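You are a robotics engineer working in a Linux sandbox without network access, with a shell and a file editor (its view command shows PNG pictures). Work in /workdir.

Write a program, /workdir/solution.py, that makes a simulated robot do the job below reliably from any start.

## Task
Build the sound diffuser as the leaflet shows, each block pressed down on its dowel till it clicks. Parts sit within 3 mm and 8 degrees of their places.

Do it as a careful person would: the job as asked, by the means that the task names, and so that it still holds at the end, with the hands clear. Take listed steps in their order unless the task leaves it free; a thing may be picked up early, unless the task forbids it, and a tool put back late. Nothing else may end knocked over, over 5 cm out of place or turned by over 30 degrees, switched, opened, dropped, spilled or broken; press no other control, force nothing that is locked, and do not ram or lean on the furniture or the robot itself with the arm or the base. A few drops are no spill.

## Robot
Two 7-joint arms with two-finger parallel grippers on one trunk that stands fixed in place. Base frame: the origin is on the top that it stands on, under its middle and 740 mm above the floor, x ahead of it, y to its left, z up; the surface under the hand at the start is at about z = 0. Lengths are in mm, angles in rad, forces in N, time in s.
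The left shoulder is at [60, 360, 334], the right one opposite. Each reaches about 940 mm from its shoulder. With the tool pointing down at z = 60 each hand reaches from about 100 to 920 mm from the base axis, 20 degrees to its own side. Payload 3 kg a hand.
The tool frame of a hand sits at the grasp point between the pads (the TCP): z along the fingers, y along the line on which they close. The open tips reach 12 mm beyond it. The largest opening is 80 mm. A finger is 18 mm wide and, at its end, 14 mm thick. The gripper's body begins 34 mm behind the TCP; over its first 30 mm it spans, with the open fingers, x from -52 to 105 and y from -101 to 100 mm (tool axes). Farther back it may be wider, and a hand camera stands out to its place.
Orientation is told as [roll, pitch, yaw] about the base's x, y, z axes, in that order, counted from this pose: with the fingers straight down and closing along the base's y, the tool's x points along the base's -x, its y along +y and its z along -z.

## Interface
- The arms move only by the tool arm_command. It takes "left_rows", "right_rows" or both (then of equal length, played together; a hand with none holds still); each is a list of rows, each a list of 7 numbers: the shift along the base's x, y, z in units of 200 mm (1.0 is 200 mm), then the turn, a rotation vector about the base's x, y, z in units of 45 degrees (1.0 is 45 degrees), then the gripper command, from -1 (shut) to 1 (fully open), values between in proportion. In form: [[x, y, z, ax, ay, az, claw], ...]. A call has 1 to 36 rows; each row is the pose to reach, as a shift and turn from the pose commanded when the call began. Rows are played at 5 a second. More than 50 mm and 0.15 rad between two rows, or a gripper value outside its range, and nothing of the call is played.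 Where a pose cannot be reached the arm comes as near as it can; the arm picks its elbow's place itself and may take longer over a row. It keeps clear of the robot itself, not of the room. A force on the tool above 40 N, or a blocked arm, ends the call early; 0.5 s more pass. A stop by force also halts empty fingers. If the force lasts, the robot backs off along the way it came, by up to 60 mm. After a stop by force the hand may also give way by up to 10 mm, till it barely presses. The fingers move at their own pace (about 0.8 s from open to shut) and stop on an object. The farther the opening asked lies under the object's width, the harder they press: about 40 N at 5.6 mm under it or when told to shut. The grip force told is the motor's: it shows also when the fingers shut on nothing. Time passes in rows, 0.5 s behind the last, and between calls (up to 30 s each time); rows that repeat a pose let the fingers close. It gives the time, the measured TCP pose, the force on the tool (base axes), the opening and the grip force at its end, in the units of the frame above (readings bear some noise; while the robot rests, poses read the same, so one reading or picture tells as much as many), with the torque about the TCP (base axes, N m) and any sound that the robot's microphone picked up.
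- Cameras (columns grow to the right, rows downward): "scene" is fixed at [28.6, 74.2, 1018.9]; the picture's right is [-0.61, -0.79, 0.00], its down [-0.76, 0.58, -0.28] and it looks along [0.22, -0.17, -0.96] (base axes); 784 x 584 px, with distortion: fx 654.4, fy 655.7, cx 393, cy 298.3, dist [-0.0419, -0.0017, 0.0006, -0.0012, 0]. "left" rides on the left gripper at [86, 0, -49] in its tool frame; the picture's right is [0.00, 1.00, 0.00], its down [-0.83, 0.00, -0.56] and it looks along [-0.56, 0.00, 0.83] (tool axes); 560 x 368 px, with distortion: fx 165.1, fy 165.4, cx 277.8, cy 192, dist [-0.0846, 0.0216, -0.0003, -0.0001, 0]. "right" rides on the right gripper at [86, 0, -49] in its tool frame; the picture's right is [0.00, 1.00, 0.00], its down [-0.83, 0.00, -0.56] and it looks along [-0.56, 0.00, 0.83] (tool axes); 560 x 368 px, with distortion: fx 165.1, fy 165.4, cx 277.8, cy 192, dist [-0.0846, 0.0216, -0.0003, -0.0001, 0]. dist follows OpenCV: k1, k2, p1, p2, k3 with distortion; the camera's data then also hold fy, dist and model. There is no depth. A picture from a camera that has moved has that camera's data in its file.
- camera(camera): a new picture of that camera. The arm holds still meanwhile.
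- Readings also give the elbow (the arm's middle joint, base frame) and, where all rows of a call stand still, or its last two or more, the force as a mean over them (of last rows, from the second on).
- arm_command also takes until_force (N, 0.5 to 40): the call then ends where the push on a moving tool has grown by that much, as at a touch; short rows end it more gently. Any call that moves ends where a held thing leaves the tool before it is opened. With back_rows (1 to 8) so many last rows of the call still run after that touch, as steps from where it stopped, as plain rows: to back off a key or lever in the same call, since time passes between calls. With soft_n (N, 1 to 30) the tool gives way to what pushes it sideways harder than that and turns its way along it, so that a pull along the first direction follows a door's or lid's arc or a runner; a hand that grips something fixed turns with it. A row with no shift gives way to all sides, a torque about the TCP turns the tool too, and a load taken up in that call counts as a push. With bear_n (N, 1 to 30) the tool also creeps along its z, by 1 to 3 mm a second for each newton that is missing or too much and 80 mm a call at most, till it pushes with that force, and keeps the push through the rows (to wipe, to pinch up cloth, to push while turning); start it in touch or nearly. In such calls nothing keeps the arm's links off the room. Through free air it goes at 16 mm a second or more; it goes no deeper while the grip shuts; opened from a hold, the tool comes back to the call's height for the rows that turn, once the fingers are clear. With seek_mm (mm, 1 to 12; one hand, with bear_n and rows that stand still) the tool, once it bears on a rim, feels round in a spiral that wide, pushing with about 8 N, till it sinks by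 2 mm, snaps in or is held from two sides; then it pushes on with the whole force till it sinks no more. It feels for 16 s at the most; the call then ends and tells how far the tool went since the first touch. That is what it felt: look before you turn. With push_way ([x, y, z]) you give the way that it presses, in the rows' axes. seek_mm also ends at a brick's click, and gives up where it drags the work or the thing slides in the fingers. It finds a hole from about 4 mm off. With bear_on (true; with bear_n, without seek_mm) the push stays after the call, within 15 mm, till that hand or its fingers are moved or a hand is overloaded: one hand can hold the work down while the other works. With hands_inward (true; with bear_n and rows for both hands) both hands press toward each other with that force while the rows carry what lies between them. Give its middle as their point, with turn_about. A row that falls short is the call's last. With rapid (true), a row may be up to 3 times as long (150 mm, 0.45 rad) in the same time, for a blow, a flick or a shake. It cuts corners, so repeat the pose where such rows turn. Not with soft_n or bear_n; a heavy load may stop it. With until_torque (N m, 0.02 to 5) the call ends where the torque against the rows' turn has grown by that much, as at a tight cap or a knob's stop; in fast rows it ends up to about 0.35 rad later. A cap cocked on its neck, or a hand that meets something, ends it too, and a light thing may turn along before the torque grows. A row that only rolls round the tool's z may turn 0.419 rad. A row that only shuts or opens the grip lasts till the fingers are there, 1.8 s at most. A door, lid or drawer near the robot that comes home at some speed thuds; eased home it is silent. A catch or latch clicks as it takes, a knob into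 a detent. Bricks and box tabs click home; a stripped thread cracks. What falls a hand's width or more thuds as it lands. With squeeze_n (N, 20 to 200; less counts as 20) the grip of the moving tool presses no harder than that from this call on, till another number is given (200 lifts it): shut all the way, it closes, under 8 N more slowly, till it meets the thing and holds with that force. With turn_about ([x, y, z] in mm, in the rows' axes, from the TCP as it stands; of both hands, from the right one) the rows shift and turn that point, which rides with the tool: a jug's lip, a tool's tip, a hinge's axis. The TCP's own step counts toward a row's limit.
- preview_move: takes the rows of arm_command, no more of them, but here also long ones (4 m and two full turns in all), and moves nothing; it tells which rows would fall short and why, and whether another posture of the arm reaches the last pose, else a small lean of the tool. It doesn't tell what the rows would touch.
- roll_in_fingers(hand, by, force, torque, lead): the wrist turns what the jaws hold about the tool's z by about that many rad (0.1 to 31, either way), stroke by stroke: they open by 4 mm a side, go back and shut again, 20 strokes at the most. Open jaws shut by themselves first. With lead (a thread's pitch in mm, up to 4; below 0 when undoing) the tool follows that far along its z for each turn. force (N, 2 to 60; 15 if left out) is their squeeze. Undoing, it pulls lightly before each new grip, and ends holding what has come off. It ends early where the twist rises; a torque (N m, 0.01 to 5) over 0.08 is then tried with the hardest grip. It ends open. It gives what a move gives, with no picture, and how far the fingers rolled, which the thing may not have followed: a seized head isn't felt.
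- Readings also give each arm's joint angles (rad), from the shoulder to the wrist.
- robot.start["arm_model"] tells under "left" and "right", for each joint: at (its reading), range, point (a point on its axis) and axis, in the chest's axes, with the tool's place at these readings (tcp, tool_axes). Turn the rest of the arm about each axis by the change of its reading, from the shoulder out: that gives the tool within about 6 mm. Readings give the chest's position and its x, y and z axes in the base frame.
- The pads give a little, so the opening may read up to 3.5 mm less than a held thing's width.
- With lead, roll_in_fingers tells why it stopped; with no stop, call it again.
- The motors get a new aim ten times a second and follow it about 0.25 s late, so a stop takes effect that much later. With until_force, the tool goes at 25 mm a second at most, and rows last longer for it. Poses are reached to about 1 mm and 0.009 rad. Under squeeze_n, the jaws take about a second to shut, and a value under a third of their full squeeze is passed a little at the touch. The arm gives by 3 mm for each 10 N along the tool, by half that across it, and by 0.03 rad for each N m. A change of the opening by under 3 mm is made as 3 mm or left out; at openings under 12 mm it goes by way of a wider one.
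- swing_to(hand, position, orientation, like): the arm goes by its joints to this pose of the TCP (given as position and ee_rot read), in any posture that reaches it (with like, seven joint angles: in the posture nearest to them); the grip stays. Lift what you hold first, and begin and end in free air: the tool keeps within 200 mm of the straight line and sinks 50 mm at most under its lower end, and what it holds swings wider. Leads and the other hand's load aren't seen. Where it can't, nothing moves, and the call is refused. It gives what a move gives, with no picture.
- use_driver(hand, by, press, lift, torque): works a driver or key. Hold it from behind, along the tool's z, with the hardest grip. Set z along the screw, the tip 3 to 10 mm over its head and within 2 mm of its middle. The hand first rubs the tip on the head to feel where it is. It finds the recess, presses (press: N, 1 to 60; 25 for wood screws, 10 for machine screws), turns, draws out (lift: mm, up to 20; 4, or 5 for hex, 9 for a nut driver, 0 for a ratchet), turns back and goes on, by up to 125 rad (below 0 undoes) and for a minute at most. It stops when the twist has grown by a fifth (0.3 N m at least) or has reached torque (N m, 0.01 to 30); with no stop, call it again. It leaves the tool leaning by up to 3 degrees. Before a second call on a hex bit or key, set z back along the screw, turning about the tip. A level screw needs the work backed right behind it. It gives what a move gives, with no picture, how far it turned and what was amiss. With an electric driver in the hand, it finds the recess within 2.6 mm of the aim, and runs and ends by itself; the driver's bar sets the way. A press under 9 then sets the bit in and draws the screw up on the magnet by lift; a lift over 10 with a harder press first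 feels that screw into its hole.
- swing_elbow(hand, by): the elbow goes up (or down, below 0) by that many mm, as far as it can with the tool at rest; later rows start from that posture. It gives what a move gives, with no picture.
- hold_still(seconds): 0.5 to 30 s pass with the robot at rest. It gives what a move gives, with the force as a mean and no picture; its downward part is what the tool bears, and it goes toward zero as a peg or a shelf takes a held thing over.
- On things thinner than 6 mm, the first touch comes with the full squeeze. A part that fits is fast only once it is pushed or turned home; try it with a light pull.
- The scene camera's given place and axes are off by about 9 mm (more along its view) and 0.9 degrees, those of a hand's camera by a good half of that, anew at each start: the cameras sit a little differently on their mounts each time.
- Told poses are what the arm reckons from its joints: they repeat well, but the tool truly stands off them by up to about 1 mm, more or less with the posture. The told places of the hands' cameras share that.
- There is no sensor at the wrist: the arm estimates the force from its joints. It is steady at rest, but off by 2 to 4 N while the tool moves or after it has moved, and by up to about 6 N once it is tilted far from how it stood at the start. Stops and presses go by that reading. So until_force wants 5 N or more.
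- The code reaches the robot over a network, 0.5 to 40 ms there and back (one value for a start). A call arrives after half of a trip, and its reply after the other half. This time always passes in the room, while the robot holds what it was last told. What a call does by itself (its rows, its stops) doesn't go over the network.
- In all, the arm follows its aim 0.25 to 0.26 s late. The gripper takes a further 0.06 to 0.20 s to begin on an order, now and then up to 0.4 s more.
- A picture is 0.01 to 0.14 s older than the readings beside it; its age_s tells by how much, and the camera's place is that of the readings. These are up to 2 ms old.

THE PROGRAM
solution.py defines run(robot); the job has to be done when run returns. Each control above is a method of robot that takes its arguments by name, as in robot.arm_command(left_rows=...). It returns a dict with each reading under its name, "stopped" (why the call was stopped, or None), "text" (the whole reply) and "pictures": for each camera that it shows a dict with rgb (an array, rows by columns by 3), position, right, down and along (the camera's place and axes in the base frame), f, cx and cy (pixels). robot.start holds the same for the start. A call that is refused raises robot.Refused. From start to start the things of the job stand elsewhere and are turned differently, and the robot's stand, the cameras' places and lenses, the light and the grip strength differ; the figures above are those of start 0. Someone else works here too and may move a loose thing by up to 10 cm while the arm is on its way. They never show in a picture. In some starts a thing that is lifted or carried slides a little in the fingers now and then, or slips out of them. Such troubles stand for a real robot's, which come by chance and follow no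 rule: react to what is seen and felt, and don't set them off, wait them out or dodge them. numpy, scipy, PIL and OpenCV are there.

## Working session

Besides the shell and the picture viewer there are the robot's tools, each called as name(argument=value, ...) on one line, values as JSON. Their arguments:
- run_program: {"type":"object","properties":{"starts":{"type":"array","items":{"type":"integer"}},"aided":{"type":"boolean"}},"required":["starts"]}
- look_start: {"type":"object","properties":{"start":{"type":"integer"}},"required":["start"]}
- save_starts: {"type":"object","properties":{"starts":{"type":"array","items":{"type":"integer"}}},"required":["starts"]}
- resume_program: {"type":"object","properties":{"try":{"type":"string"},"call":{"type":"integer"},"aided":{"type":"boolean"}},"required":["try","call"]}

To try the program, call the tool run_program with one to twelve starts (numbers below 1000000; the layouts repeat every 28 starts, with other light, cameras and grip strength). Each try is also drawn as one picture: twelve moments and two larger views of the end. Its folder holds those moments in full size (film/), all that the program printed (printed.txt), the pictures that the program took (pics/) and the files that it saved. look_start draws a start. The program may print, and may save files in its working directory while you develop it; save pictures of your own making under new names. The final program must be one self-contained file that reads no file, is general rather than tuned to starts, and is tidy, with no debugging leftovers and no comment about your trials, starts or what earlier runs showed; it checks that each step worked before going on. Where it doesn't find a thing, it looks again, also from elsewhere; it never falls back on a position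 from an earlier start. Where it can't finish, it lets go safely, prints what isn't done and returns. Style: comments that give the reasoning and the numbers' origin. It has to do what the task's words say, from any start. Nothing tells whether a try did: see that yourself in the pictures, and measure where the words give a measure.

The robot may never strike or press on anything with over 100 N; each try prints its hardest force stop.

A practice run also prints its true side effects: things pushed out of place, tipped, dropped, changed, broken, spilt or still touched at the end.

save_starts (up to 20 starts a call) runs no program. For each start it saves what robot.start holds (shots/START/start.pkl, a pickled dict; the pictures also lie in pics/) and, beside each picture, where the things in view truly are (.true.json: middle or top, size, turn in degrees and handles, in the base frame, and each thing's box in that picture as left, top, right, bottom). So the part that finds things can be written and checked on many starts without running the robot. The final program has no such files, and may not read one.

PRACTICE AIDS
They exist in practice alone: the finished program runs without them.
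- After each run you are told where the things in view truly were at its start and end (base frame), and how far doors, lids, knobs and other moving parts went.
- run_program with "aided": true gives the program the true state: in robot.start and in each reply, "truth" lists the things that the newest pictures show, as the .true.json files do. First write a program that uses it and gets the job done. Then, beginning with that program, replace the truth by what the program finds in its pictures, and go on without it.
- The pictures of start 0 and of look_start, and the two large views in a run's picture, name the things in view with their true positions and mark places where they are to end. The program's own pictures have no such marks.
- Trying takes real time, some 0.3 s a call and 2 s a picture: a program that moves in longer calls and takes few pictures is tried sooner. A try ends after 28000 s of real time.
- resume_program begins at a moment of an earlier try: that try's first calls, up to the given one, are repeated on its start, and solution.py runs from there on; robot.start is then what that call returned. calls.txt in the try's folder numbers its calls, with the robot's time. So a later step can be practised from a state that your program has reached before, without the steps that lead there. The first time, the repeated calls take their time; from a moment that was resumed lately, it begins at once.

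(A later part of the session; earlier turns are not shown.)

```bash
cd /workdir/src; cat b_vision.py
```

```text
# ---------------------------------------------------------------------------------------- pictures

def lookup(image, uv):
    """The image's values at any array of pixel places (OpenCV wants them in rows of limited length)."""
    flat = uv.reshape(-1, 2).astype(np.float32)
    rows = np.resize(flat, (len(flat) // 512 + 1, 512, 2))
    values = cv2.remap(image, rows, None, cv2.INTER_LINEAR, borderMode=cv2.BORDER_REPLICATE)
    return values.reshape((-1,) + image.shape[2:])[:len(flat)].reshape(uv.shape[:-1] + image.shape[2:])


@dataclass
class Calibration:
    """What a hand camera learns from the backboard: how it sits on its mount, and its colour cast."""
    mount: np.ndarray = field(default_factory=lambda: np.zeros(6))
    board_colour: np.ndarray = None


class View:
    """One picture of a hand camera."""

    def __init__(self, picture, calibration, hand):
        self.rgb = cv2.GaussianBlur(picture['rgb'].astype(np.float32), (0, 0), 0.6)
        self.told_eye = np.array(picture['position'], float)
        self.told_axes = np.array([picture['right'], picture['down'], picture['along']], float).T
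        self.focus = np.array([picture['f'], picture.get('fy', picture['f'])])
        self.middle = np.array([picture['cx'], picture['cy']])
        self.dist = np.array(picture.get('dist', [0] * 5), float)
        self.calibration, self.hand = calibration, hand
        # Edge strength with the edge's direction doubled, so that its sign doesn't matter. It counts
        # relative to the brightness and levels off at 8 % a pixel: edges in shadow weigh as much.
        gx, gy = (cv2.Sobel(self.rgb, -1, *order, scale=1 / 8) / (self.rgb.mean(2, keepdims=True) + 25)
                  for order in ((1, 0), (0, 1)))
        xx, yy, xy = (gx * gx).sum(2), (gy * gy).sum(2), (gx * gy).sum(2)
        self.edge_map = cv2.GaussianBlur(np.dstack([xx - yy, 2 * xy]) / (xx + yy + 0.08 ** 2)[..., None], (0, 0), 1.0)

    @property
    def eye(self):
        return self.told_eye + self.told_axes @ self.calibration.mount[:3]

    @property
    def axes(self):
        return self.told_axes @ cv2.Rodrigues(self.calibration.mount[3:])[0]

    def project(self, points):
        local = (points - self.eye) @ self.axes
        x, y = (np.clip(local[..., k] / np.maximum(local[..., 2], 1e-3), -9, 9) for k in (0, 1))
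        k1, k2, p1, p2, k3 = self.dist
        r2 = x * x + y * y
        gain = 1 + r2 * (k1 + r2 * (k2 + r2 * k3))
        bent = [x * gain + 2 * p1 * x * y + p2 * (r2 + 2 * x * x), y * gain + p1 * (r2 + 2 * y * y) + 2 * p2 * x * y]
        return np.stack(bent, -1) * self.focus + self.middle

    def rays(self, uv):
        xy = cv2.undistortPointsIter(((uv - self.middle) / self.focus)[:, None], np.eye(3), self.dist, None, None,
                                     (cv2.TERM_CRITERIA_COUNT, 30, 0))[:, 0]
        return unit(np.c_[xy, np.ones(len(xy))] @ self.axes.T)

    def sees(self, points, boxes=(), grow=-0.3):
        uv = self.project(points)
        seen = np.asarray(((uv > 3) & (uv < np.array(self.rgb.shape[1::-1]) - 4)).all(-1))
        inside, eye = points[seen], self.eye
        hidden = [box.hides(eye, inside, 2.0) for box in self.hand] + [box.hides(eye, inside, grow) for box in boxes]
        seen[seen.copy()] = ~np.any(hidden, 0)
        return seen

    def colour(self, points):
        return lookup(self.rgb, self.project(points))

    def steepness(self, points):
        """A weight for what the view tells about level faces: high where it looks straight down on them."""
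        return np.clip(unit(self.eye - points)[..., 2], 0, 1) ** 4

    def support(self, points, ways):
        """From -1 to 1: whether the picture has an edge at each point that runs the given way."""
        uv = self.project(points)
        u, v = np.moveaxis(unit(self.project(points + ways) - uv), -1, 0)
        edge = lookup(self.edge_map, uv)
        return edge[..., 0] * (v * v - u * u) - edge[..., 1] * 2 * u * v

    def trace(self, points, ways, reach):
        """The nearest clear edge within reach (pixels) across each expected one: normal, place, strength."""
        uv = self.project(points)
        along = unit(self.project(points + ways) - uv)
        across = along[:, ::-1] * [1, -1]
        steps = np.arange(-reach - 1, reach + 1.01, 0.5)
        line = uv[:, None] + across[:, None] * steps[:, None]
        profile = sum(lookup(self.rgb, line + k * along[:, None]) for k in (-1, 0, 1)) / 3
        slope = np.linalg.norm(profile[:, 2:] - profile[:, :-2], axis=-1)
        before, here, after = slope[:, :-2], slope[:, 1:-1], slope[:, 2:]
        contrast = here / (profile[:, 2:-2].mean(-1) + 25)
        strength = contrast ** 2 / (contrast ** 2 + 0.08 ** 2) * ((here >= before) & (here > after))
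        best = np.arange(len(uv)), (strength * np.exp(-(steps[2:-2] / reach) ** 2)).argmax(1)
        # A parabola through the three slopes gives the peak to a fraction of a pixel.
        peak = 0.5 * (after[best] - before[best]) / (2 * here[best] - before[best] - after[best] + 1e-6)
        return across, (uv * across).sum(1) + steps[2:-2][best[1]] + 0.5 * np.clip(peak, -0.5, 0.5), strength[best]


def fit(views, model, start, spread, reaches=(3, 2, 1.5)):
    """Fit a model's edges to the pictures; model(numbers) gives points, directions and what may hide them.

    The numbers are held to their start within the spread, so one that the pictures don't show stays put.
    Returns the numbers and the share of the visible edges that the pictures bear out.
    """
    start, spread = np.array(start, float), np.array(spread, float)
    x = np.zeros(len(start))
    for reach in reaches:
        points, ways, boxes = model(start + x * spread)
        shown = [view.sees(points, boxes) for view in views]
        traces = [view.trace(points[k], ways[k], reach) for view, k in zip(views, shown)]
        strength = np.concatenate([t[2] for t in traces])

        def misses(at):
            moved = model(start + at * spread)[0]
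            return np.concatenate([(v.project(moved[k]) * t[0]).sum(1) - t[1] for v, k, t in zip(views, shown, traces)])

        miss = misses(x)
        slopes = np.stack([(misses(x + nudge) - miss) / 1e-3 for nudge in 1e-3 * np.eye(len(x))], 1)
        step = np.zeros(len(x))
        for scale in reach * np.array([0.8, 0.5, 0.35, 0.25, 0.25]):    # stray edges count less and less
            weighted = slopes.T * strength / (1 + ((miss + slopes @ step) / scale) ** 2) ** 2
            step = np.linalg.solve(weighted @ slopes + np.eye(len(x)), -weighted @ miss - x)
        x += step
    agreement = strength * np.exp(-0.5 * (misses(x) / 0.6) ** 2)
    return start + x * spread, agreement.sum() / max(len(agreement), 20)


# ---------------------------------------------------------------------------------------- blocks

def likeness(view, points, kind):
    """From 0 to 1: whether the view shows that kind of wood at the points.

    Ratios between the channels, taken relative to the grey backboard, hardly change with light or shade.
    """
    tone = (view.colour(points) + 3) / view.calibration.board_colour
    red, yellow = np.log(tone[..., 0] / tone[..., 1]), np.log(tone[..., 1] / tone[..., 2])
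    if kind == 'pale':
        return ramp(red, 0.12, 0.18) * ramp(red, 0.44, 0.36) * ramp(yellow, 0.19, 0.26)
    if kind == 'honey':
        return ramp(red, 0.32, 0.4) * ramp(red, 0.9, 0.75) * ramp(yellow, 0.24, 0.34)
    if kind == 'red':
        return ramp(red, 0.32, 0.45) * ramp(yellow - 0.15 * red, 0.22, 0.12)
    light = tone[..., 1] - 0.25 * view.steepness(points)    # seen from straight above, the varnish mirrors the lamps
    return ramp(red, -0.05, 0.08) * ramp(red, 0.55, 0.35) * ramp(yellow, 0.4, 0.2) * ramp(light, 0.8, 0.6)


def wood(block, views, others):
    """The share of the block's uppermost face that shows its kind of wood."""
    lid = block.lid()
    skin = np.array(list(itertools.product(*[np.linspace(4 - h, h - 4, 5) if h else [0] for h in lid.half])))
    skin = lid.centre + skin @ lid.axes.T
    shades = np.concatenate([likeness(view, skin[view.sees(skin, others)], block.kind) for view in views])
    return shades.sum() / max(len(shades), 1)


def refine(block, views, others, spread, frame=np.eye(3), reaches=(3, 2, 1.5)):
    """The block fitted to the pictures; spread is how far it may shift along and turn about the frame's axes."""
    points, ways = Box([0, 0, 0], 2 * block.half, block.axes).edges()

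    def moved(numbers):
        return block.centre + frame @ numbers[:3], cv2.Rodrigues(frame @ numbers[3:])[0]

    def model(numbers):
        centre, spin = moved(numbers)
        return centre + points @ spin.T, ways @ spin.T, [Box(centre, 2 * block.half, spin @ block.axes), *others]

    numbers, agreement = fit(views, model, np.zeros(6), spread, reaches)
    centre, spin = moved(numbers)
    return Block(block.kind, centre, spin @ block.axes, agreement, block.sure)


def scan(block, views, others, shifts, spins):
    """The block moved by that one of the shifts and spins (rotation vectors) that suits the pictures best."""
    points, ways = block.edges(7)
    spins = Rotation.from_rotvec(spins).as_matrix()
    turned = spins.transpose(0, 2, 1)[:, None]
    total = np.zeros((len(spins), len(shifts)))
    for view in views:
        shown = view.sees(points, [block, *others])
        moved = block.centre + shifts[:, None] + (points[shown] - block.centre) @ turned
        total += view.support(moved, ways[shown] @ turned).sum(-1)
    spin, shift = np.unravel_index(total.argmax(), total.shape)
    return Block(block.kind, block.centre + shifts[shift], spins[spin] @ block.axes, sure=block.sure)


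RESTING = (5, 5, 2, 1e-3, 1e-3, 0.15)   # spread of a block that rests flat: it may shift and spin, not lean


def follow(block, view, others):
    """A resting block in a new picture: where it was, unless it fits clearly better a little way off."""
    shifts, spins = grid(-14, 15, -14, 15, 0, 2.0).reshape(-1, 3), np.outer(np.arange(-4, 5) * 0.08, [0, 0, 1])
    spread = (3, 3, 0.5, 1e-3, 1e-3, 0.1)
    stayed, moved = (refine(b, [view], others, spread) for b in (block, scan(block, [view], others, shifts, spins)))
    return moved if moved.score > stayed.score + 0.05 else stayed


def candidates(views, kind, known):
    """Blocks of one kind, upright or lying, best first: patches of its colour at the height of its top."""
    found = []
    for tilt, tall in ((0, HEIGHT[kind]), (np.pi / 2, SIDE)):
        plane = grid(*BENCH, tall + 2, 4.0)     # trays are 4 mm thick, so halfway between tray and bench
        weights = np.array([view.sees(plane) * view.steepness(plane) for view in views])
        votes = np.array([likeness(view, plane, kind) for view in views])
        # Only where the colour shows at all is it worth asking what the known blocks hide.
        likely = cv2.dilate(np.uint8((weights * votes).sum(0) > 0.2 * weights.sum(0) + 0.01), np.ones((7, 7))) > 0
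        for view, weight in zip(views, weights):
            weight[likely] *= view.sees(plane[likely], known)
        vote = cv2.GaussianBlur(np.float32((weights * votes).sum(0) / (weights.sum(0) + 0.05)), (0, 0), 2.0)
        peaks = np.argwhere((vote == cv2.dilate(vote, np.ones((7, 7)))) & (vote > 0.4))
        shifts, yaws = grid(-12, 13, -12, 13, 0, 3.0).reshape(-1, 1, 3), np.arange(0, np.pi / 2 + tilt, 0.13)
        points, ways = Block(kind, [0, 0, -tall / 2], turn(0, 0, tilt)).lid().edges(7)
        turned = turn(yaws).transpose(0, 2, 1)[:, None]
        for i, j in sorted(peaks, key=lambda peak: -vote[tuple(peak)])[:30]:
            best = [views[k] for k in np.argsort(-weights[:, i, j])[:4] if weights[k, i, j] > 0.05]
            if not best or any(box.distance(plane[i, j] - [0, 0, 10]) == 0 for box in known):
                continue
            support = sum(view.support(plane[i, j] + shifts + points @ turned, ways @ turned) for view in best).mean(-1)
            yaw, shift = np.unravel_index(support.argmax(), support.shape)
            if support.max() > 0.12 * len(best):
                centre = plane[i, j] + shifts[shift, 0] - [0, 0, tall / 2]
                block = refine(Block(kind, centre, turn(yaws[yaw], 0, tilt)), best, known, RESTING)
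                block.score *= wood(block, best, known)
                found.append(block)
    return sorted(found, key=lambda block: -block.score)


RING = np.array([[np.cos(angle), np.sin(angle), 0] for angle in np.arange(8) * np.pi / 4])


def find_hole(block, views, others):
    """Weigh the block's two ends, a dark middle against a plain face, and turn its axes to suit."""
    for view, end in itertools.product(views, (1, -1)):
        middle = block.centre + end * block.half[2] * block.axes[:, 2]
        points = middle + np.vstack([1.5 * RING, 10 * RING]) @ block.axes.T    # within and around the 8 mm hole
        facing, distance = end * block.axes[:, 2] @ unit(view.eye - middle), np.linalg.norm(view.eye - middle)
        shaded = end * block.axes[2, 2] > 0.5 and distance < 230    # so near, the camera's shadow looks like a hole
        if facing > 0.25 and not shaded and view.sees(points, others).all():
            light = view.colour(points).sum(1) + 15
            contrast = 1 - light[:8].mean() / np.median(light[8:])
            pixels = facing * (view.focus[0] * 4 / distance) ** 2
            block.sure -= end * min(1, pixels / 5) * np.clip((contrast - 0.1) / 0.06, -1, 2)
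    if block.sure < 0:
        block.axes, block.sure = block.axes * [1, -1, -1], -block.sure


def flat_spots(views, blocks, fixed, corners):
    """Places to put a block down: no edge shows around them, and they lie amid things that stand on the bench."""
    plane = grid(*BENCH, 2, 4.0)
    weights = [view.sees(plane, blocks + fixed, 4.0) * view.steepness(plane) for view in views]
    edges = sum(weight * np.linalg.norm(lookup(view.edge_map, view.project(plane)), axis=-1)
                for view, weight in zip(views, weights))
    # Under a block it is flat, as the block stands there; and the edge of its shadow doesn't count.
    under = np.any([np.zeros(edges.shape)] + [block.distance(plane) < 13 for block in blocks if block.bottom < 7], 0)
    flat = under | (sum(weights) > 0.1) & (edges < 0.18 * sum(weights))
    flat &= ((plane[..., :2] > corners.min(0) - 35) & (plane[..., :2] < corners.max(0) + 35)).all(-1)
    room = 4 * cv2.distanceTransform(np.uint8(flat), cv2.DIST_L2, 5)
    return plane[::3, ::3][room[::3, ::3] > 31]     # half a block's diagonal is 27 mm


# ---------------------------------------------------------------------------------------- backboard

class Board:
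    def __init__(self, place):
        self.place = np.array(place, float)     # x, y, yaw
        self.design = []                        # the kind of block for each cell, None where it stays empty
        self.seated = set()

    def carried(self, box, place=None):
        x, y, yaw = self.place if place is None else place
        return box.carried([x, y, 0], turn(yaw))

    def block(self, cell, place=None):
        kind = self.design[cell]
        return self.carried(Block(kind, CELLS[cell] + [0, 0, BOARD_TOP + HEIGHT[kind] / 2], np.eye(3)), place)

    def blocks(self, place=None):
        return [self.block(cell, place) for cell in self.seated]

    def slab(self, top=BOARD_TOP):
        return self.carried(Box([0, 0, top / 2], [*BOARD_SIZE, top]))

    def open_cells(self, kind):
        return [cell for cell, wanted in enumerate(self.design) if wanted == kind and cell not in self.seated]

    def rims(self, cell):
        """For each height of the blocks beside the cell, tallest first: that height and the way away from them."""
        ways = {}
        for other in self.seated:
            away = turn(self.place[2]) @ (CELLS[cell] - CELLS[other]) / PITCH
            if np.linalg.norm(away) < 1.5:
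                height = HEIGHT[self.design[other]]
                ways[height] = ways.get(height, 0) + away[:2] * (np.linalg.norm(away) < 1.1)    # corners don't count
        return sorted(ways.items(), reverse=True)

    def model(self, others):
        """The board's edges for fit: its outline, the label, the dowels' tops and the seated blocks."""
        dowels = CELLS[[cell for cell in range(len(CELLS)) if not self.design or self.design[cell]]]
        edges = [Box([0, 0, BOARD_TOP], [*BOARD_SIZE, 0]).edges(7),
                 Box([-85.5, 0, BOARD_TOP + 0.3], [15.5, 102, 0]).edges(5),
                 *[(dowel + [0, 0, DOWEL_TOP] + DOWEL_RADIUS * RING, np.roll(RING, -2, 0)) for dowel in dowels],
                 *[block.lid().edges(6) for block in self.blocks([0, 0, 0])]]
        points, ways = (np.vstack(part) for part in zip(*edges))

        def at(numbers):
            x, y, yaw, lift, roll, tilt = np.r_[numbers, 0, 0, 0][:6]
            axes = turn(yaw, roll, tilt)
            moved = (points - [0, 0, DOWEL_TOP]) @ axes.T + [x, y, DOWEL_TOP + lift]
            return moved, ways @ axes.T, [block.carried([0, 0, lift], np.eye(3)) for block in self.blocks(numbers[:3])] + others
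        return at

    def follow(self, views, others, reach):
        """Measure the board's place anew, within reach of the last one; it is loose and slides when pushed."""
        model = self.model(others)
        points, ways, boxes = model(self.place)
        middle = np.array([*self.place[:2], 0])
        shown = [view.sees(points, boxes) for view in views]
        shifts = grid(-reach, reach + 1, -reach, reach + 1, 0, 2.0).reshape(-1, 1, 3)
        best, start = -np.inf, self.place
        for spin in np.arange(-reach // 3, reach // 3 + 1) * 0.015:
            support = sum(view.support(middle + shifts + (points[k][::3] - middle) @ turn(spin).T,
                                       ways[k][::3] @ turn(spin).T).sum(-1) for view, k in zip(views, shown))
            if support.max() > best:
                best, start = support.max(), self.place + [*shifts[support.argmax(), 0, :2], spin]
        # The board lies flat, but the arm's own errors make it seem to stand a little higher or to lean.
        numbers, agreement = max((fit(views, model, [*guess, 0, 0, 0], (2, 2, 0.02, 0.7, 0.003, 0.003))
                                  for guess in (self.place, start)), key=lambda result: result[1])
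        if agreement > 0.25:
            self.place = numbers[:3]
        return agreement > 0.25


def find_dowels(view):
    """The board's place from one view, by the grid of warm dots on its grey face; also how many dots agree."""
    step, rim = 2.0, 52
    plane = grid(*BENCH, DOWEL_TOP - 2, step)
    colour = view.colour(plane) + 8
    warm = cv2.GaussianBlur(np.log(colour[..., 0] / colour[..., 2]), (0, 0), 1.0)
    around = cv2.dilate(warm, cv2.circle(np.zeros((15, 15), np.uint8), (7, 7), 7, 1))
    dots = np.float32(ramp(warm - around, 0, 0.12) * view.sees(plane))
    dots = np.pad(cv2.GaussianBlur(cv2.dilate(dots, np.ones((3, 3))), (0, 0), 1.0), rim)
    best = (0, None)
    for yaw in np.radians(np.arange(-90, 90, 2)):
        offsets = np.round((CELLS @ turn(yaw).T)[:, :2] / step).astype(int) + rim
        count = sum(dots[i:i + plane.shape[0], j:j + plane.shape[1]] for i, j in offsets)
        if count.max() > best[0]:
            best = count.max(), np.r_[plane[np.unravel_index(count.argmax(), count.shape)][:2], yaw]
    return best


def calibrate(views, place):
    """Fit the camera's mount and the board's place together, from views that see the board from all sides."""
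    calibration = views[0].calibration
    calibration.mount = np.zeros(6)
    # First guess: a camera that sits off its told place sees the board off by as much, whichever way it faces.
    sightings = [(view, found) for view in views for count, found in [find_dowels(view)]
                 if count > 10 and np.linalg.norm(found[:2] - place[:2]) < 30]
    if len(sightings) < 3:
        return None
    slopes = np.vstack([np.c_[np.eye(2), -view.told_axes[:2]] for view, _ in sightings])
    seen = np.concatenate([found[:2] for _, found in sightings])
    x, y, *shift = np.linalg.solve(slopes.T @ slopes + np.diag([0, 0, 0.02, 0.02, 0.02]), slopes.T @ seen)
    outline = Board(place).model([])

    def model(numbers):
        calibration.mount = numbers[3:]
        return outline(numbers[:3])

    # The dowels look the same from both ends; the label and the rim beside it tell the ends apart.
    other_end = np.r_[[x, y] + 2 * CELLS.mean(0)[0] * turn(place[2])[:2, 0], wrap(place[2] + np.pi)]
    numbers, agreement = max((fit(views, model, [*guess, *shift, 0, 0, 0], [5, 5, 0.03, 7, 7, 7, 0.01, 0.01, 0.01],
                                  (4, 4, 3, 2, 2, 1.5)) for guess in ([x, y, place[2]], other_end)),
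                             key=lambda result: result[1])
    calibration.mount = numbers[3:]
    bare = (CELLS[[0, 1, 2, 3, 5, 6, 7, 8, 10, 11, 12, 13]] + [-PITCH / 2, -PITCH / 2, BOARD_TOP]) @ turn(numbers[2]).T
    calibration.board_colour = np.median(views[0].colour(bare + [*numbers[:2], 0]), 0)
    return numbers[:3] if agreement > 0.4 else None


# ---------------------------------------------------------------------------------------- leaflet

# The printed plan's colours relative to the paper: log(red / green), log(green / blue), log(green).
INKS = {'pale': (0.14, 0.33, -0.5), 'honey': (0.48, 0.61, -0.9), 'red': (0.75, 0.01, -1.5),
        'dark': (0.06, 0.01, -1.5), None: (-0.1, -0.04, -0.9)}


def triangulate(views):
    """Points in space from the features that two views share; most of them are the leaflet's print."""
    sift, marks, points = cv2.SIFT_create(contrastThreshold=0.02), [], [np.zeros((0, 3))]
    for view in views:
        keys, looks = sift.detectAndCompute(np.uint8(255 * np.sqrt(view.rgb.mean(2) / 255)), None)
        if len(keys) > 1:
            marks.append((view.eye, view.rays(np.array([key.pt for key in keys])), looks))
    for (eye, rays, looks), (eye2, rays2, looks2) in itertools.combinations(marks, 2):
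        matches = [a for a, b in cv2.BFMatcher().knnMatch(looks, looks2, k=2) if a.distance < 0.8 * b.distance]
        a, b = rays[[m.queryIdx for m in matches]], rays2[[m.trainIdx for m in matches]]
        normal = np.cross(a, b)
        size = np.linalg.norm(normal, axis=1) + 1e-9
        length = (np.cross(eye2 - eye, b) * normal).sum(1) / size ** 2
        meet = (np.abs(normal @ (eye2 - eye)) / size < 2) & (size > 0.15) & (length > 0)
        points.append(eye + a[meet] * length[meet, None])
    return np.vstack(points)


def find_sheet(views):
    """The steep plane with the most features on it: a point at its foot, and its axes (right, up, front)."""
    points = triangulate(views)
    points = points[(points[:, 2] > 20) & (points[:, 2] < 400) & (points[:, 0] > 200) & (points[:, 0] < 900)]
    if len(points) < 30:
        return None
    trios = points[np.random.default_rng(0).integers(len(points), size=(800, 3))]
    normals = unit(np.cross(trios[:, 1] - trios[:, 0], trios[:, 2] - trios[:, 0]))
    near = (np.abs(((points - trios[:, :1]) * normals[:, None]).sum(-1)) < 3) & (np.abs(normals[:, :1]) > 0.5)
    on = points[near[near.sum(1).argmax()]]
    if len(on) < 25:
        return None
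    front = np.linalg.svd(on - on.mean(0), full_matrices=False)[2][2]
    front *= -np.sign(front[0])
    right = unit(np.cross([0, 0, 1], front))
    up = np.cross(front, right)
    return on.mean(0) - up * on.mean(0)[2] / up[2], np.array([right, up, front]).T


def read_leaflet(views):
    """The plan in the leaflet's panel "from above" as a list of kinds, and the sheet as a box; or None."""
    sheet = find_sheet(views)
    if sheet is None:
        return None
    foot, axes = sheet
    flat = grid(-300, 0, -420, 420, 0, 1.0)     # an A3 sheet, wherever on it the features were
    points = foot + flat[..., 1:2] * axes[:, 0] - flat[..., :1] * axes[:, 1]
    # Each view counts by the square of the pixels that it has for a square millimetre of the sheet.
    weights = [view.sees(points) * ((view.eye - foot) @ axes[:, 2] / np.linalg.norm(points - view.eye, axis=-1) ** 3) ** 2
               for view in views]
    image = sum(w[..., None] * view.colour(points) for view, w in zip(views, weights)) / (sum(weights)[..., None] + 1e-20)
    image = np.float32(np.log(image + 3))
    mean = cv2.blur(image, (13, 13))
    rough = np.sqrt(np.maximum(cv2.blur(image * image, (13, 13)) - mean * mean, 0).sum(2))
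    neighbours = [(a, b) for a, b in itertools.combinations(range(len(CELLS)), 2)
                  if np.linalg.norm(CELLS[a] - CELLS[b]) < PITCH + 1]
    best = (0,)
    for pitch in np.arange(18, 24, 0.5):    # the panel is where even squares differ from their neighbours
        height, width = image.shape[0] - int(3 * pitch) - 1, image.shape[1] - int(4 * pitch) - 1
        cuts = [np.s_[round(row * pitch):, round(column * pitch):] for row in range(4) for column in range(5)]
        inks, roughs = ([layer[cut][:height:2, :width:2] for cut in cuts] for layer in (mean, rough))
        score = np.mean([np.minimum(np.linalg.norm(inks[a] - inks[b], axis=2), 0.5) / (roughs[a] + roughs[b] + 0.1)
                         for a, b in neighbours], 0)
        i, j = np.unravel_index(score.argmax(), score.shape)
        if score[i, j] > best[0]:
            best = score[i, j], 2 * i, 2 * j, pitch, np.array([ink[i, j] for ink in inks])
    _, i, j, pitch, colours = best
    colours -= np.percentile(mean[max(i - 40, 0):i + 100, max(j - 40, 0):j + 120], 90, axis=(0, 1))
    tones = np.c_[colours[:, 0] - colours[:, 1], colours[:, 1] - colours[:, 2], colours[:, 1]]
    misses = np.linalg.norm((tones[:, None] - np.array(list(INKS.values()))) * [1, 1, 0.15], axis=-1)
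    if misses.min(1).max() > 0.2:
        return None
    # The panel's middle is printed 125 mm right of the sheet's middle.
    centre = foot + (j + 2 * pitch - 420 - 125) * axes[:, 0] + 150 * axes[:, 1] - 10 * axes[:, 2]
    return [list(INKS)[k] for k in misses.argmin(1)], Box(centre, [440, 310, 30], axes)
```

```bash
cd /workdir/src; cat d_plan.py; cat debug.py
```

```text
# ---------------------------------------------------------------------------------------- planning

# The hand may tilt further with the camera going up (+) than with the camera going down (-). The pairs that
# are a quarter turn apart, such as 55 and -35 degrees, stand a lying block up.
TILTS = np.radians([0, 15, -15, 30, -30, -35, -40, 45, 50, 55, 60])
STEEPEST_PRESS = np.radians(20)     # with more tilt the hand's body would dip among the blocks on the board
MARGIN = 4.0                        # least gap between the hand and anything else; places are known to 1 mm
# The foot and the pole of the scene camera's stand, which is bolted down between the arms.
STAND = [Box([0, 0, 50], [110, 100, 100]), Box([-10, 0, 300], [150, 100, 400])]


@dataclass(eq=False)
class Grip:
    arm: Arm
    block: Block
    pose: np.ndarray
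    width: float        # of the block between the fingers
    opening: float      # of the fingers on their way down
    put_tilt: float     # the tilt at which the block is level again, to be put down
    upright: bool       # whether it then has its hole at the bottom
    cost: float
    blockers: list      # loose blocks that stand in the hand's way

    @property
    def hold(self):
        return self.block.held_at(self.pose)

    @property
    def rank(self):
        """How many more grips it takes after this one till the block can go on its dowel."""
        return 2 if not self.upright else int(abs(self.put_tilt) > STEEPEST_PRESS)

    def poses_over(self, centres, yaws):
        """The tool's poses that hold the block level with its middle at the centres."""
        poses = np.c_[centres, yaws, np.zeros(len(yaws)), np.full(len(yaws), self.put_tilt)]
        poses[:, :3] -= tool_axes(poses) @ self.hold.centre
        return self.arm.unwound(poses)


@dataclass(eq=False)
class Move:
    grip: Grip
    pose: np.ndarray        # of the tool where it lets go
    cell: int = None        # None if the block goes to a free spot
    way_in: list = None     # the waypoints from above the hand's present place to above the block
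    way_on: list = None     # and from there to above its goal


def pose_for(hold, block, near):
    """The tool's pose at which the block in its fingers is just where the given block is."""
    axes = block.axes @ hold.axes.T
    angles = Rotation.from_matrix(axes @ DOWN).as_euler('ZXY')
    return np.r_[block.centre - axes @ hold.centre, near[3:] + wrap(angles - near[3:])]


def raised(pose, parts):
    """The pose lifted, if need be, till the lowest of the parts is at the ceiling."""
    return pose + UP * max(0, CEILING - placed(parts, pose[None]).bottom.min())


class Bench:
    """What is known of the things on the bench, and the moves that are possible among them."""

    def __init__(self, arms):
        self.arms = arms
        self.board = None
        self.leaflet = []       # the sheet as a box, once it is found
        self.blocks = []        # the loose ones
        self.spots = np.zeros((0, 3))
        self.failed = []        # (arm, pose) at which a hand was refused or met something

    def fixed(self):
        # The board counts up to the middle of its dowels: the fingers' tips pass between their rounded tops.
        board = [self.board.slab(26), *self.board.blocks()] if self.board else []
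        return STAND + self.leaflet + board

    def others(self, block):
        return [other for other in self.blocks if other is not block]

    def gaps(self, hands, boxes):
        """The least gap between each hand and each box (hands by boxes)."""
        return np.array([box.gaps(hands).min(1) for box in boxes]).reshape(len(boxes), len(hands.centre)).T

    def within_reach(self, arm, poses):
        """Which poses the arm can take. The robot keeps 40 mm from its own columns, which are 60 mm in radius."""
        good, _, wrists = arm.solve(poses)
        hands = placed(gripper(56) + FITTINGS[:-1], poses)
        wrists = np.stack([wrists] + [poses[:, :3] - back * tool_axes(poses)[..., 2] for back in (130, 200, 250)], 1)
        for owner in self.arms:
            good &= np.linalg.norm((wrists - owner.shoulder)[..., :2], axis=-1).min(1) > 168
            for z in range(0, 400, 30):
                good &= hands.distance(np.r_[owner.shoulder[:2], z]).min(1) > 103
        for failed_arm, pose in self.failed:
            good &= (failed_arm is not arm) | (np.abs(poses - pose) > [12, 12, 12, 0.1, 0.1, 0.07]).any(1)
        return good

    def open_above(self, arm, poses):
        """Which poses the arm can take, and rise from: the TCP goes up to about 60 mm over the ceiling."""
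        high = poses + UP * (CEILING + 60 - poses[:, 2:3])
        return self.within_reach(arm, np.vstack([poses, (poses + high) / 2, high])).reshape(3, -1).all(0)

    def grips(self, block, others, tilts=TILTS):
        """Every way to take the block by two of its sides that only loose blocks could hinder."""
        up = np.abs(block.axes[2]).argmax()
        top = block.axes[:, up] * np.sign(block.axes[2, up])
        grips = []
        for across, sign in itertools.product({0, 1, 2} - {up}, (1, -1)):
            width, closing = 2 * block.half[across], sign * block.axes[:, across]
            if width > 55:
                continue
            ahead = np.cross(closing, top)
            yaw, roll = np.arctan2(-closing[0], closing[1]), np.arcsin(closing[2])
            lean = np.arctan2(*(top @ turn(yaw, roll))[[0, 2]])
            flip = np.arctan2(-block.axes[:, 2] @ ahead, block.axes[:, 2] @ top)
            length, ways = block.half[3 - up - across], []
            for tilt in tilts:
                # Stand it up if the hand can turn so far; else keep it lying, or lay it down if it is upside down.
                turns = [flip] * (across != 2) + ([0.0] if up != 2 else [np.pi / 2, -np.pi / 2])
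                by = next((by for by in turns if TILTS.min() - 0.01 < tilt + by < TILTS.max() + 0.01), None)
                if by is None:
                    continue
                # The pads go 9 mm under the top, or 3 mm where the tips need the room. Along the block they go
                # in the middle or near an end, and for turning it over near the end that will be on top.
                over = abs(by) > 0.1
                shifts = -np.sign(by) * (length - np.array([10, 4])) if over else (0, length - 10, 10 - length)
                dip = placed(gripper(width) + FITTINGS, np.array([[0, 0, PADS * np.cos(tilt + by), 0, 0, tilt + by]])).bottom.min()
                for shift, depth in itertools.product(shifts, (9, 3)):
                    tcp = block.centre + top * (block.half[up] - depth) + ahead * shift + PADS * turn(yaw, roll, tilt + lean)[:, 2]
                    put_low = dip + (length + abs(shift) if over else 2 * block.half[up] - depth)
                    cost = abs(tilt) * 4 + 1.5 * (depth < 9) + abs(shift) / 6
                    ways.append(([*tcp, yaw, roll, tilt + lean], tilt + by, across != 2 and by == flip, put_low, cost))
            if ways:
                grips += self.clear_grips(block, others, width, *map(np.array, zip(*ways)))
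        return sorted(grips, key=lambda grip: grip.cost)

    def clear_grips(self, block, others, width, poses, put_tilts, upright, put_low, costs):
        reach = {arm: self.open_above(arm, arm.unwound(poses)) for arm in self.arms}
        grips = []
        for slack in (16, 8):   # the opening beyond the block's width: ample, or narrow where room is short
            hands = placed(gripper(width + slack) + FITTINGS, poses)
            fixed, loose = self.gaps(hands, self.fixed()).min(1), self.gaps(hands, others)
            low = np.minimum(hands.bottom.min(1), put_low + min(block.bottom, 4))
            clear = (fixed > MARGIN) & (low > min(block.bottom, 4) + MARGIN) & (block.gaps(hands)[:, 4:].min(1) > MARGIN)
            for arm in self.arms:
                for k in np.flatnonzero(clear & reach[arm]):
                    pose = arm.unwound(poses[k])
                    gap = min([fixed[k], *loose[k][loose[k] > MARGIN]])
                    # Tight gaps cost, and so do parts below 16 mm, which might meet the rim of a tray.
                    cost = (costs[k] + 1.5 * (slack < 16) + max(0, 12 - gap) / 2 + max(0, 16 - low[k]) / 2
                            + abs(arm.twist(pose)) / 2 + np.linalg.norm(pose[:2] - arm.shoulder[:2]) / 300)
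                    blockers = [other for other, apart in zip(others, loose[k]) if apart <= MARGIN]
                    grips.append(Grip(arm, block, pose, width, width + slack, put_tilts[k], upright[k], cost, blockers))
        return grips

    def room(self, grip, poses, slack):
        """The hand's least gap where it lets go at these poses; negative where the arm doesn't reach."""
        hands = placed(gripper(grip.width + slack) + FITTINGS, poses)
        gaps = np.minimum(self.gaps(hands, self.fixed() + self.others(grip.block)).min(1), hands.bottom.min(1))
        clear = gaps > MARGIN
        if clear.any():
            gaps[clear] = np.where(self.open_above(grip.arm, poses[clear]), gaps[clear], -1)
        return gaps

    def onto_board(self, grip):
        """The moves that take the gripped block onto one of its dowels, best first."""
        cells = np.repeat(self.board.open_cells(grip.block.kind), 4)
        yaws = self.board.place[2] + np.arange(len(cells)) * np.pi / 2
        poses = grip.poses_over(np.array([self.board.block(cell).centre for cell in cells]), yaws)
        gaps = self.room(grip, poses, 4)
        costs = (np.abs(poses[:, 3] - grip.pose[3]) + np.abs(grip.arm.twist(poses))) / 2 + np.maximum(0, 7 - gaps)
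        costs += np.linalg.norm(poses[:, :2] - grip.pose[:2], axis=1) / 200
        return [Move(grip, poses[k], int(cells[k])) for k in np.argsort(costs) if gaps[k] > MARGIN][:3]

    def onto_spots(self, grip, keep_clear=None):
        """Moves to a free spot from which the block can be taken better; keep_clear is another grip's hand."""
        others = self.others(grip.block)
        level = grip.hold.carried(np.zeros(3), tool_axes(np.r_[0, 0, 0, 0, 0, grip.put_tilt]))
        radius = np.linalg.norm(np.abs(level.axes[:2]) @ level.half)
        spots = self.spots * [1, 1, 0] + [0, 0, level.centre[2] - level.bottom]
        free = np.min([box.distance(spots * [1, 1, 0]) for box in self.fixed() + others], 0) - radius
        if keep_clear is not None:
            free = np.minimum(free, keep_clear.distance(spots[:, None, None] * [1, 1, 0] + [0, 0, level.top - level.bottom]).min((1, 2)) - radius)
        # Room around a spot counts up to 50 mm, and a tall block wants more towards the board. Near is better, too.
        to_board = self.board.slab().distance(spots * [1, 1, 0])
        order = np.argsort(to_board / 15 - np.minimum(np.minimum(free, to_board - (level.top - level.bottom)), 50))
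        tried, moves = [], []
        for spot in spots[order[free[order] > 10]]:
            if len(tried) == 20 or len(moves) > 3:
                break
            if any(np.linalg.norm(spot - earlier) < 40 for earlier in tried):
                continue
            tried.append(spot)
            poses = grip.poses_over(np.tile(spot, (12, 1)), np.arange(12) * np.pi / 6)
            gaps = self.room(grip, poses, 16)
            costs = np.abs(grip.arm.twist(poses)) + np.abs(poses[:, 3] - grip.pose[3]) / 2 + np.maximum(0, 15 - gaps) / 2
            # An upright block should then be free for an upright hand, a lying one for a hand that stands it up.
            tilts, count = (TILTS[:1], 2) if grip.upright else (TILTS[np.abs(TILTS) > 0.5], 8)
            for k in [k for k in np.argsort(costs) if gaps[k] > MARGIN][:count]:
                there = grip.hold.carried(poses[k, :3], tool_axes(poses[k]))
                onward = [after.cost for after in self.grips(there, others, tilts) if after.upright and not after.blockers]
                if onward:
                    moves.append((len(tried) + costs[k] / 2 + onward[0], Move(grip, poses[k])))
        return [move for _, move in sorted(moves, key=lambda entry: entry[0])][:3]

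    def moves(self, blocks, keep_clear=None, depth=2):
        """The moves that bring one of the blocks nearer to the board (or out of a hand's way), best first."""
        grips = [grip for block in blocks for grip in self.grips(block, self.others(block))]
        # A block that needs a second grip anyway goes first, while the board beside it is still low.
        easy = {grip.block for grip in grips if grip.rank == 0}
        free = sorted((grip for grip in grips if not grip.blockers),    # and changing arms takes time
                      key=lambda g: (g.block in easy, g.rank, g.cost + 2 * (g.arm.facing is not None)))
        searched = []
        for grip in free:
            direct = self.onto_board(grip) if grip.rank == 0 and keep_clear is None else []
            yield from direct
            sort = grip.arm, grip.block, grip.put_tilt, grip.upright
            if searched.count(sort) < 2 and (grip.rank > 0 or keep_clear is not None):
                searched.append(sort)
                yield from self.onto_spots(grip, keep_clear)
        for grip in [grip for grip in free if grip.rank == 0 and grip.put_tilt and keep_clear is None][:4]:
            yield from self.onto_spots(grip)
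        cleared = []
        for grip in sorted((grip for grip in grips if grip.blockers and depth), key=lambda g: (len(g.blockers) + g.rank, g.cost)):
            if grip.blockers not in cleared and len(cleared) < 4:
                cleared.append(grip.blockers)
                hand = placed(gripper(grip.opening) + FITTINGS, grip.pose[None])
                yield from self.moves(grip.blockers, hand, depth - 1)

    def route(self, arm, start, goal, parts):
        """Waypoints from above the start to above the goal, or None: straight, or in a bow ahead of the robot."""
        first, last = raised(start, parts), raised(goal, parts)
        for leave, enter in ((0, 0), (0, 270), (270, 0), (270, 270), (0, 370), (370, 0), (370, 270), (270, 370), (370, 370)):
            bow = [np.r_[x, pose[1:]] for x, pose in ((leave, first), (enter, last)) if x > max(pose[0], 0)]
            if len(bow) < (leave > 0) + (enter > 0):
                continue
            poses = spaced([first, *bow, last], 25, 0.15)
            if (self.gaps(placed(parts, poses), self.fixed() + self.blocks).min() > MARGIN
                    and self.within_reach(arm, poses[2:]).all()):    # where the hand stands, it can stand
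                return [first, *bow, last]
        return None




# ======== development logging
import pickle as _pk, time as _tm, copy as _cp, sys as _sys, traceback as _tb
np.set_printoptions(precision=2, suppress=True, linewidth=200)
_LOG, _PICS, _B = open('trace.txt', 'w'), [], [None]
def _p(*a): print(*a, file=_LOG, flush=True)
def _wrap(cls, name, after):
    f = getattr(cls, name)
    def g(self, *a, **k):
        t = _tm.process_time(); r = f(self, *a, **k); after(self, r, _tm.process_time() - t, *a, **k); return r
    setattr(cls, name, g)
def _play(s, r, t, poses, **k):
    extra = [l for l in s.reply['text'].split('\n') if l.startswith('heard') or 'reach' in l or 'went since' in l]
    _p('   %6.1f %s' % (s.reply['time'], s.name[0]), len(poses), poses[-1], k or '', 'err', (s.measured() - poses[-1])[:4] * [1, 1, 1, 57.3], 'F', s.read('contact_force'), 'w', s.read('gripper_width'), (s.reply['stopped'] or '')[11:90].replace('the force on the tool changed by as much as was asked; the c', 'F').replace(' hand', ''), extra or '')
_wrap(Arm, 'play', _play)
_wrap(Arm, 'swing', lambda s, r, t, a: _p('   swing', s.name, a, s.read('joint angles'), s.reply['stopped']))
def _look(s):
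    r = s.robot.camera(camera=s.name); picture = r['pictures'][s.name]; pose = s.measured(); b = _B[0]
    _PICS.append(dict(pic=picture, pose=pose, width=float(s.read('gripper_width')), arm=s.name, cal=s.calibration, truth=r.get('truth'), by=_sys._getframe(1).f_code.co_name, up=_sys._getframe(2).f_code.co_name,
                      board=_cp.deepcopy(b.bench.board), blocks=_cp.deepcopy(b.bench.blocks), hold=_cp.deepcopy(b.hold), leaflet=b.bench.leaflet, spots=b.bench.spots, time=s.reply['time']))
    _p('   pic', len(_PICS) - 1, _PICS[-1]['by'])
    return View(picture, s.calibration, [part.carried(pose[:3], tool_axes(pose)) for part in gripper(s.read('gripper_width'))])
Arm.look = _look
def _can(s, waypoints):
    t = s.robot.preview_move(**s.rows(spaced([s.pose, *waypoints], 200, 0.8)[:36]))['text']
    if not t.startswith('every'): _p('   PREVIEW', s.name, np.array(waypoints).round(2).tolist(), s.read('joint angles'), t[25:200])
    return t.startswith('every row is in reach')
Arm.can_follow = _can
_lg = Builder.let_go
def _let(s, opening):
    if s.arm.clicked and opening < 45:
        b = s.held_block(); v = s.arm.look(); ax = tool_axes(s.arm.measured()); bd = _cp.deepcopy(s.bench.board)
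        f = _refine(b, [v], [], (1, 0.7, 1, 0.003, 0.008, 0.003), ax); _bf(bd, [v], s.bench.blocks + [f], 10); c = _M[0].cell
        flat = turn(s.arm.pose[3]) @ DOWN
        _p('  BIAS', s.arm.name, b.kind, 'tilt %.2f' % s.arm.pose[5], 'kin', (b.centre - bd.block(c).centre) @ flat, 'pic', (f.centre - bd.block(c).centre) @ flat, '%.2f' % f.score)
    return _lg(s, opening)
Builder.let_go = _let; _bf = Board.follow; _M = [None]
_follow = follow
def follow(block, view, others):
    r = _follow(block, view, others); _p('  follow', r.kind, r.centre, 'd', r.centre - block.centre, 'score %.2f sure %.1f' % (r.score, r.sure)); return r
_held = Block.held_at
def _hold(s, r, t): _p('  hold', s.hold.centre, 'pitch %.2f' % np.degrees(wrap(np.arctan2(*s.hold.axes[[0, 2], int(np.abs(s.hold.axes[1]).argmin())]), np.pi / 2)), 'score %.2f' % s.hold.score)
_last = [0]; _refine = refine
def refine(*a, **k):
    r = _refine(*a, **k); _last[0] = r.score; return r
_wrap(Builder, 'check_hold', _hold)
_wrap(Board, 'follow', lambda s, r, t, *a: _p('  board', s.place * [1, 1, 57.3], r, '%.1fs' % t))
_wrap(Builder, 'is_seated', lambda s, r, t, c, v: _p('  seated', c, r, '%.2f' % _last[0]))
_wrap(Builder, 'take_stock', lambda s, r, t, v: _p('STOCK', r, len(v), '%.0fs' % t, ' '.join('%s(%d,%d,%d)%s%.2f/%.1f' % (b.kind[0], *b.centre, '' if b.axes[2, 2] > .9 else 'L' if b.axes[2, 2] > -.9 else 'U', b.score, b.sure) for b in s.bench.blocks)))
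_pick = Builder.pick; _T = [0]
def _pk2(s, m):
    _M[0] = m; g = m.grip; _p('MOVE', g.arm.name, g.block.kind, g.block.centre, g.pose, g.opening, '->', m.cell, m.pose, 'cost %.1f' % g.cost, 'cpu %.0f' % _tm.process_time()); return _pick(s, m)
Builder.pick = _pk2
_init = Builder.__init__
def _i(s, r): _B[0] = s; _init(s, r)
Builder.__init__ = _i
_ti = Trouble.__init__
def _t(s, *a): _p('TROUBLE', *a); _ti(s, *a)
Trouble.__init__ = _t
_run = run
def run(robot):
    try: _run(robot)
    finally: _pk.dump(_flat(_PICS), open('pics.pkl', 'wb'))
def _flat(o):
    if isinstance(o, (Box, Board, Calibration)): return {'__': type(o).__name__, **_flat(vars(o))}
    if isinstance(o, dict): return {k: _flat(v) for k, v in o.items()}
    if isinstance(o, list): return [_flat(v) for v in o]
    return o
```

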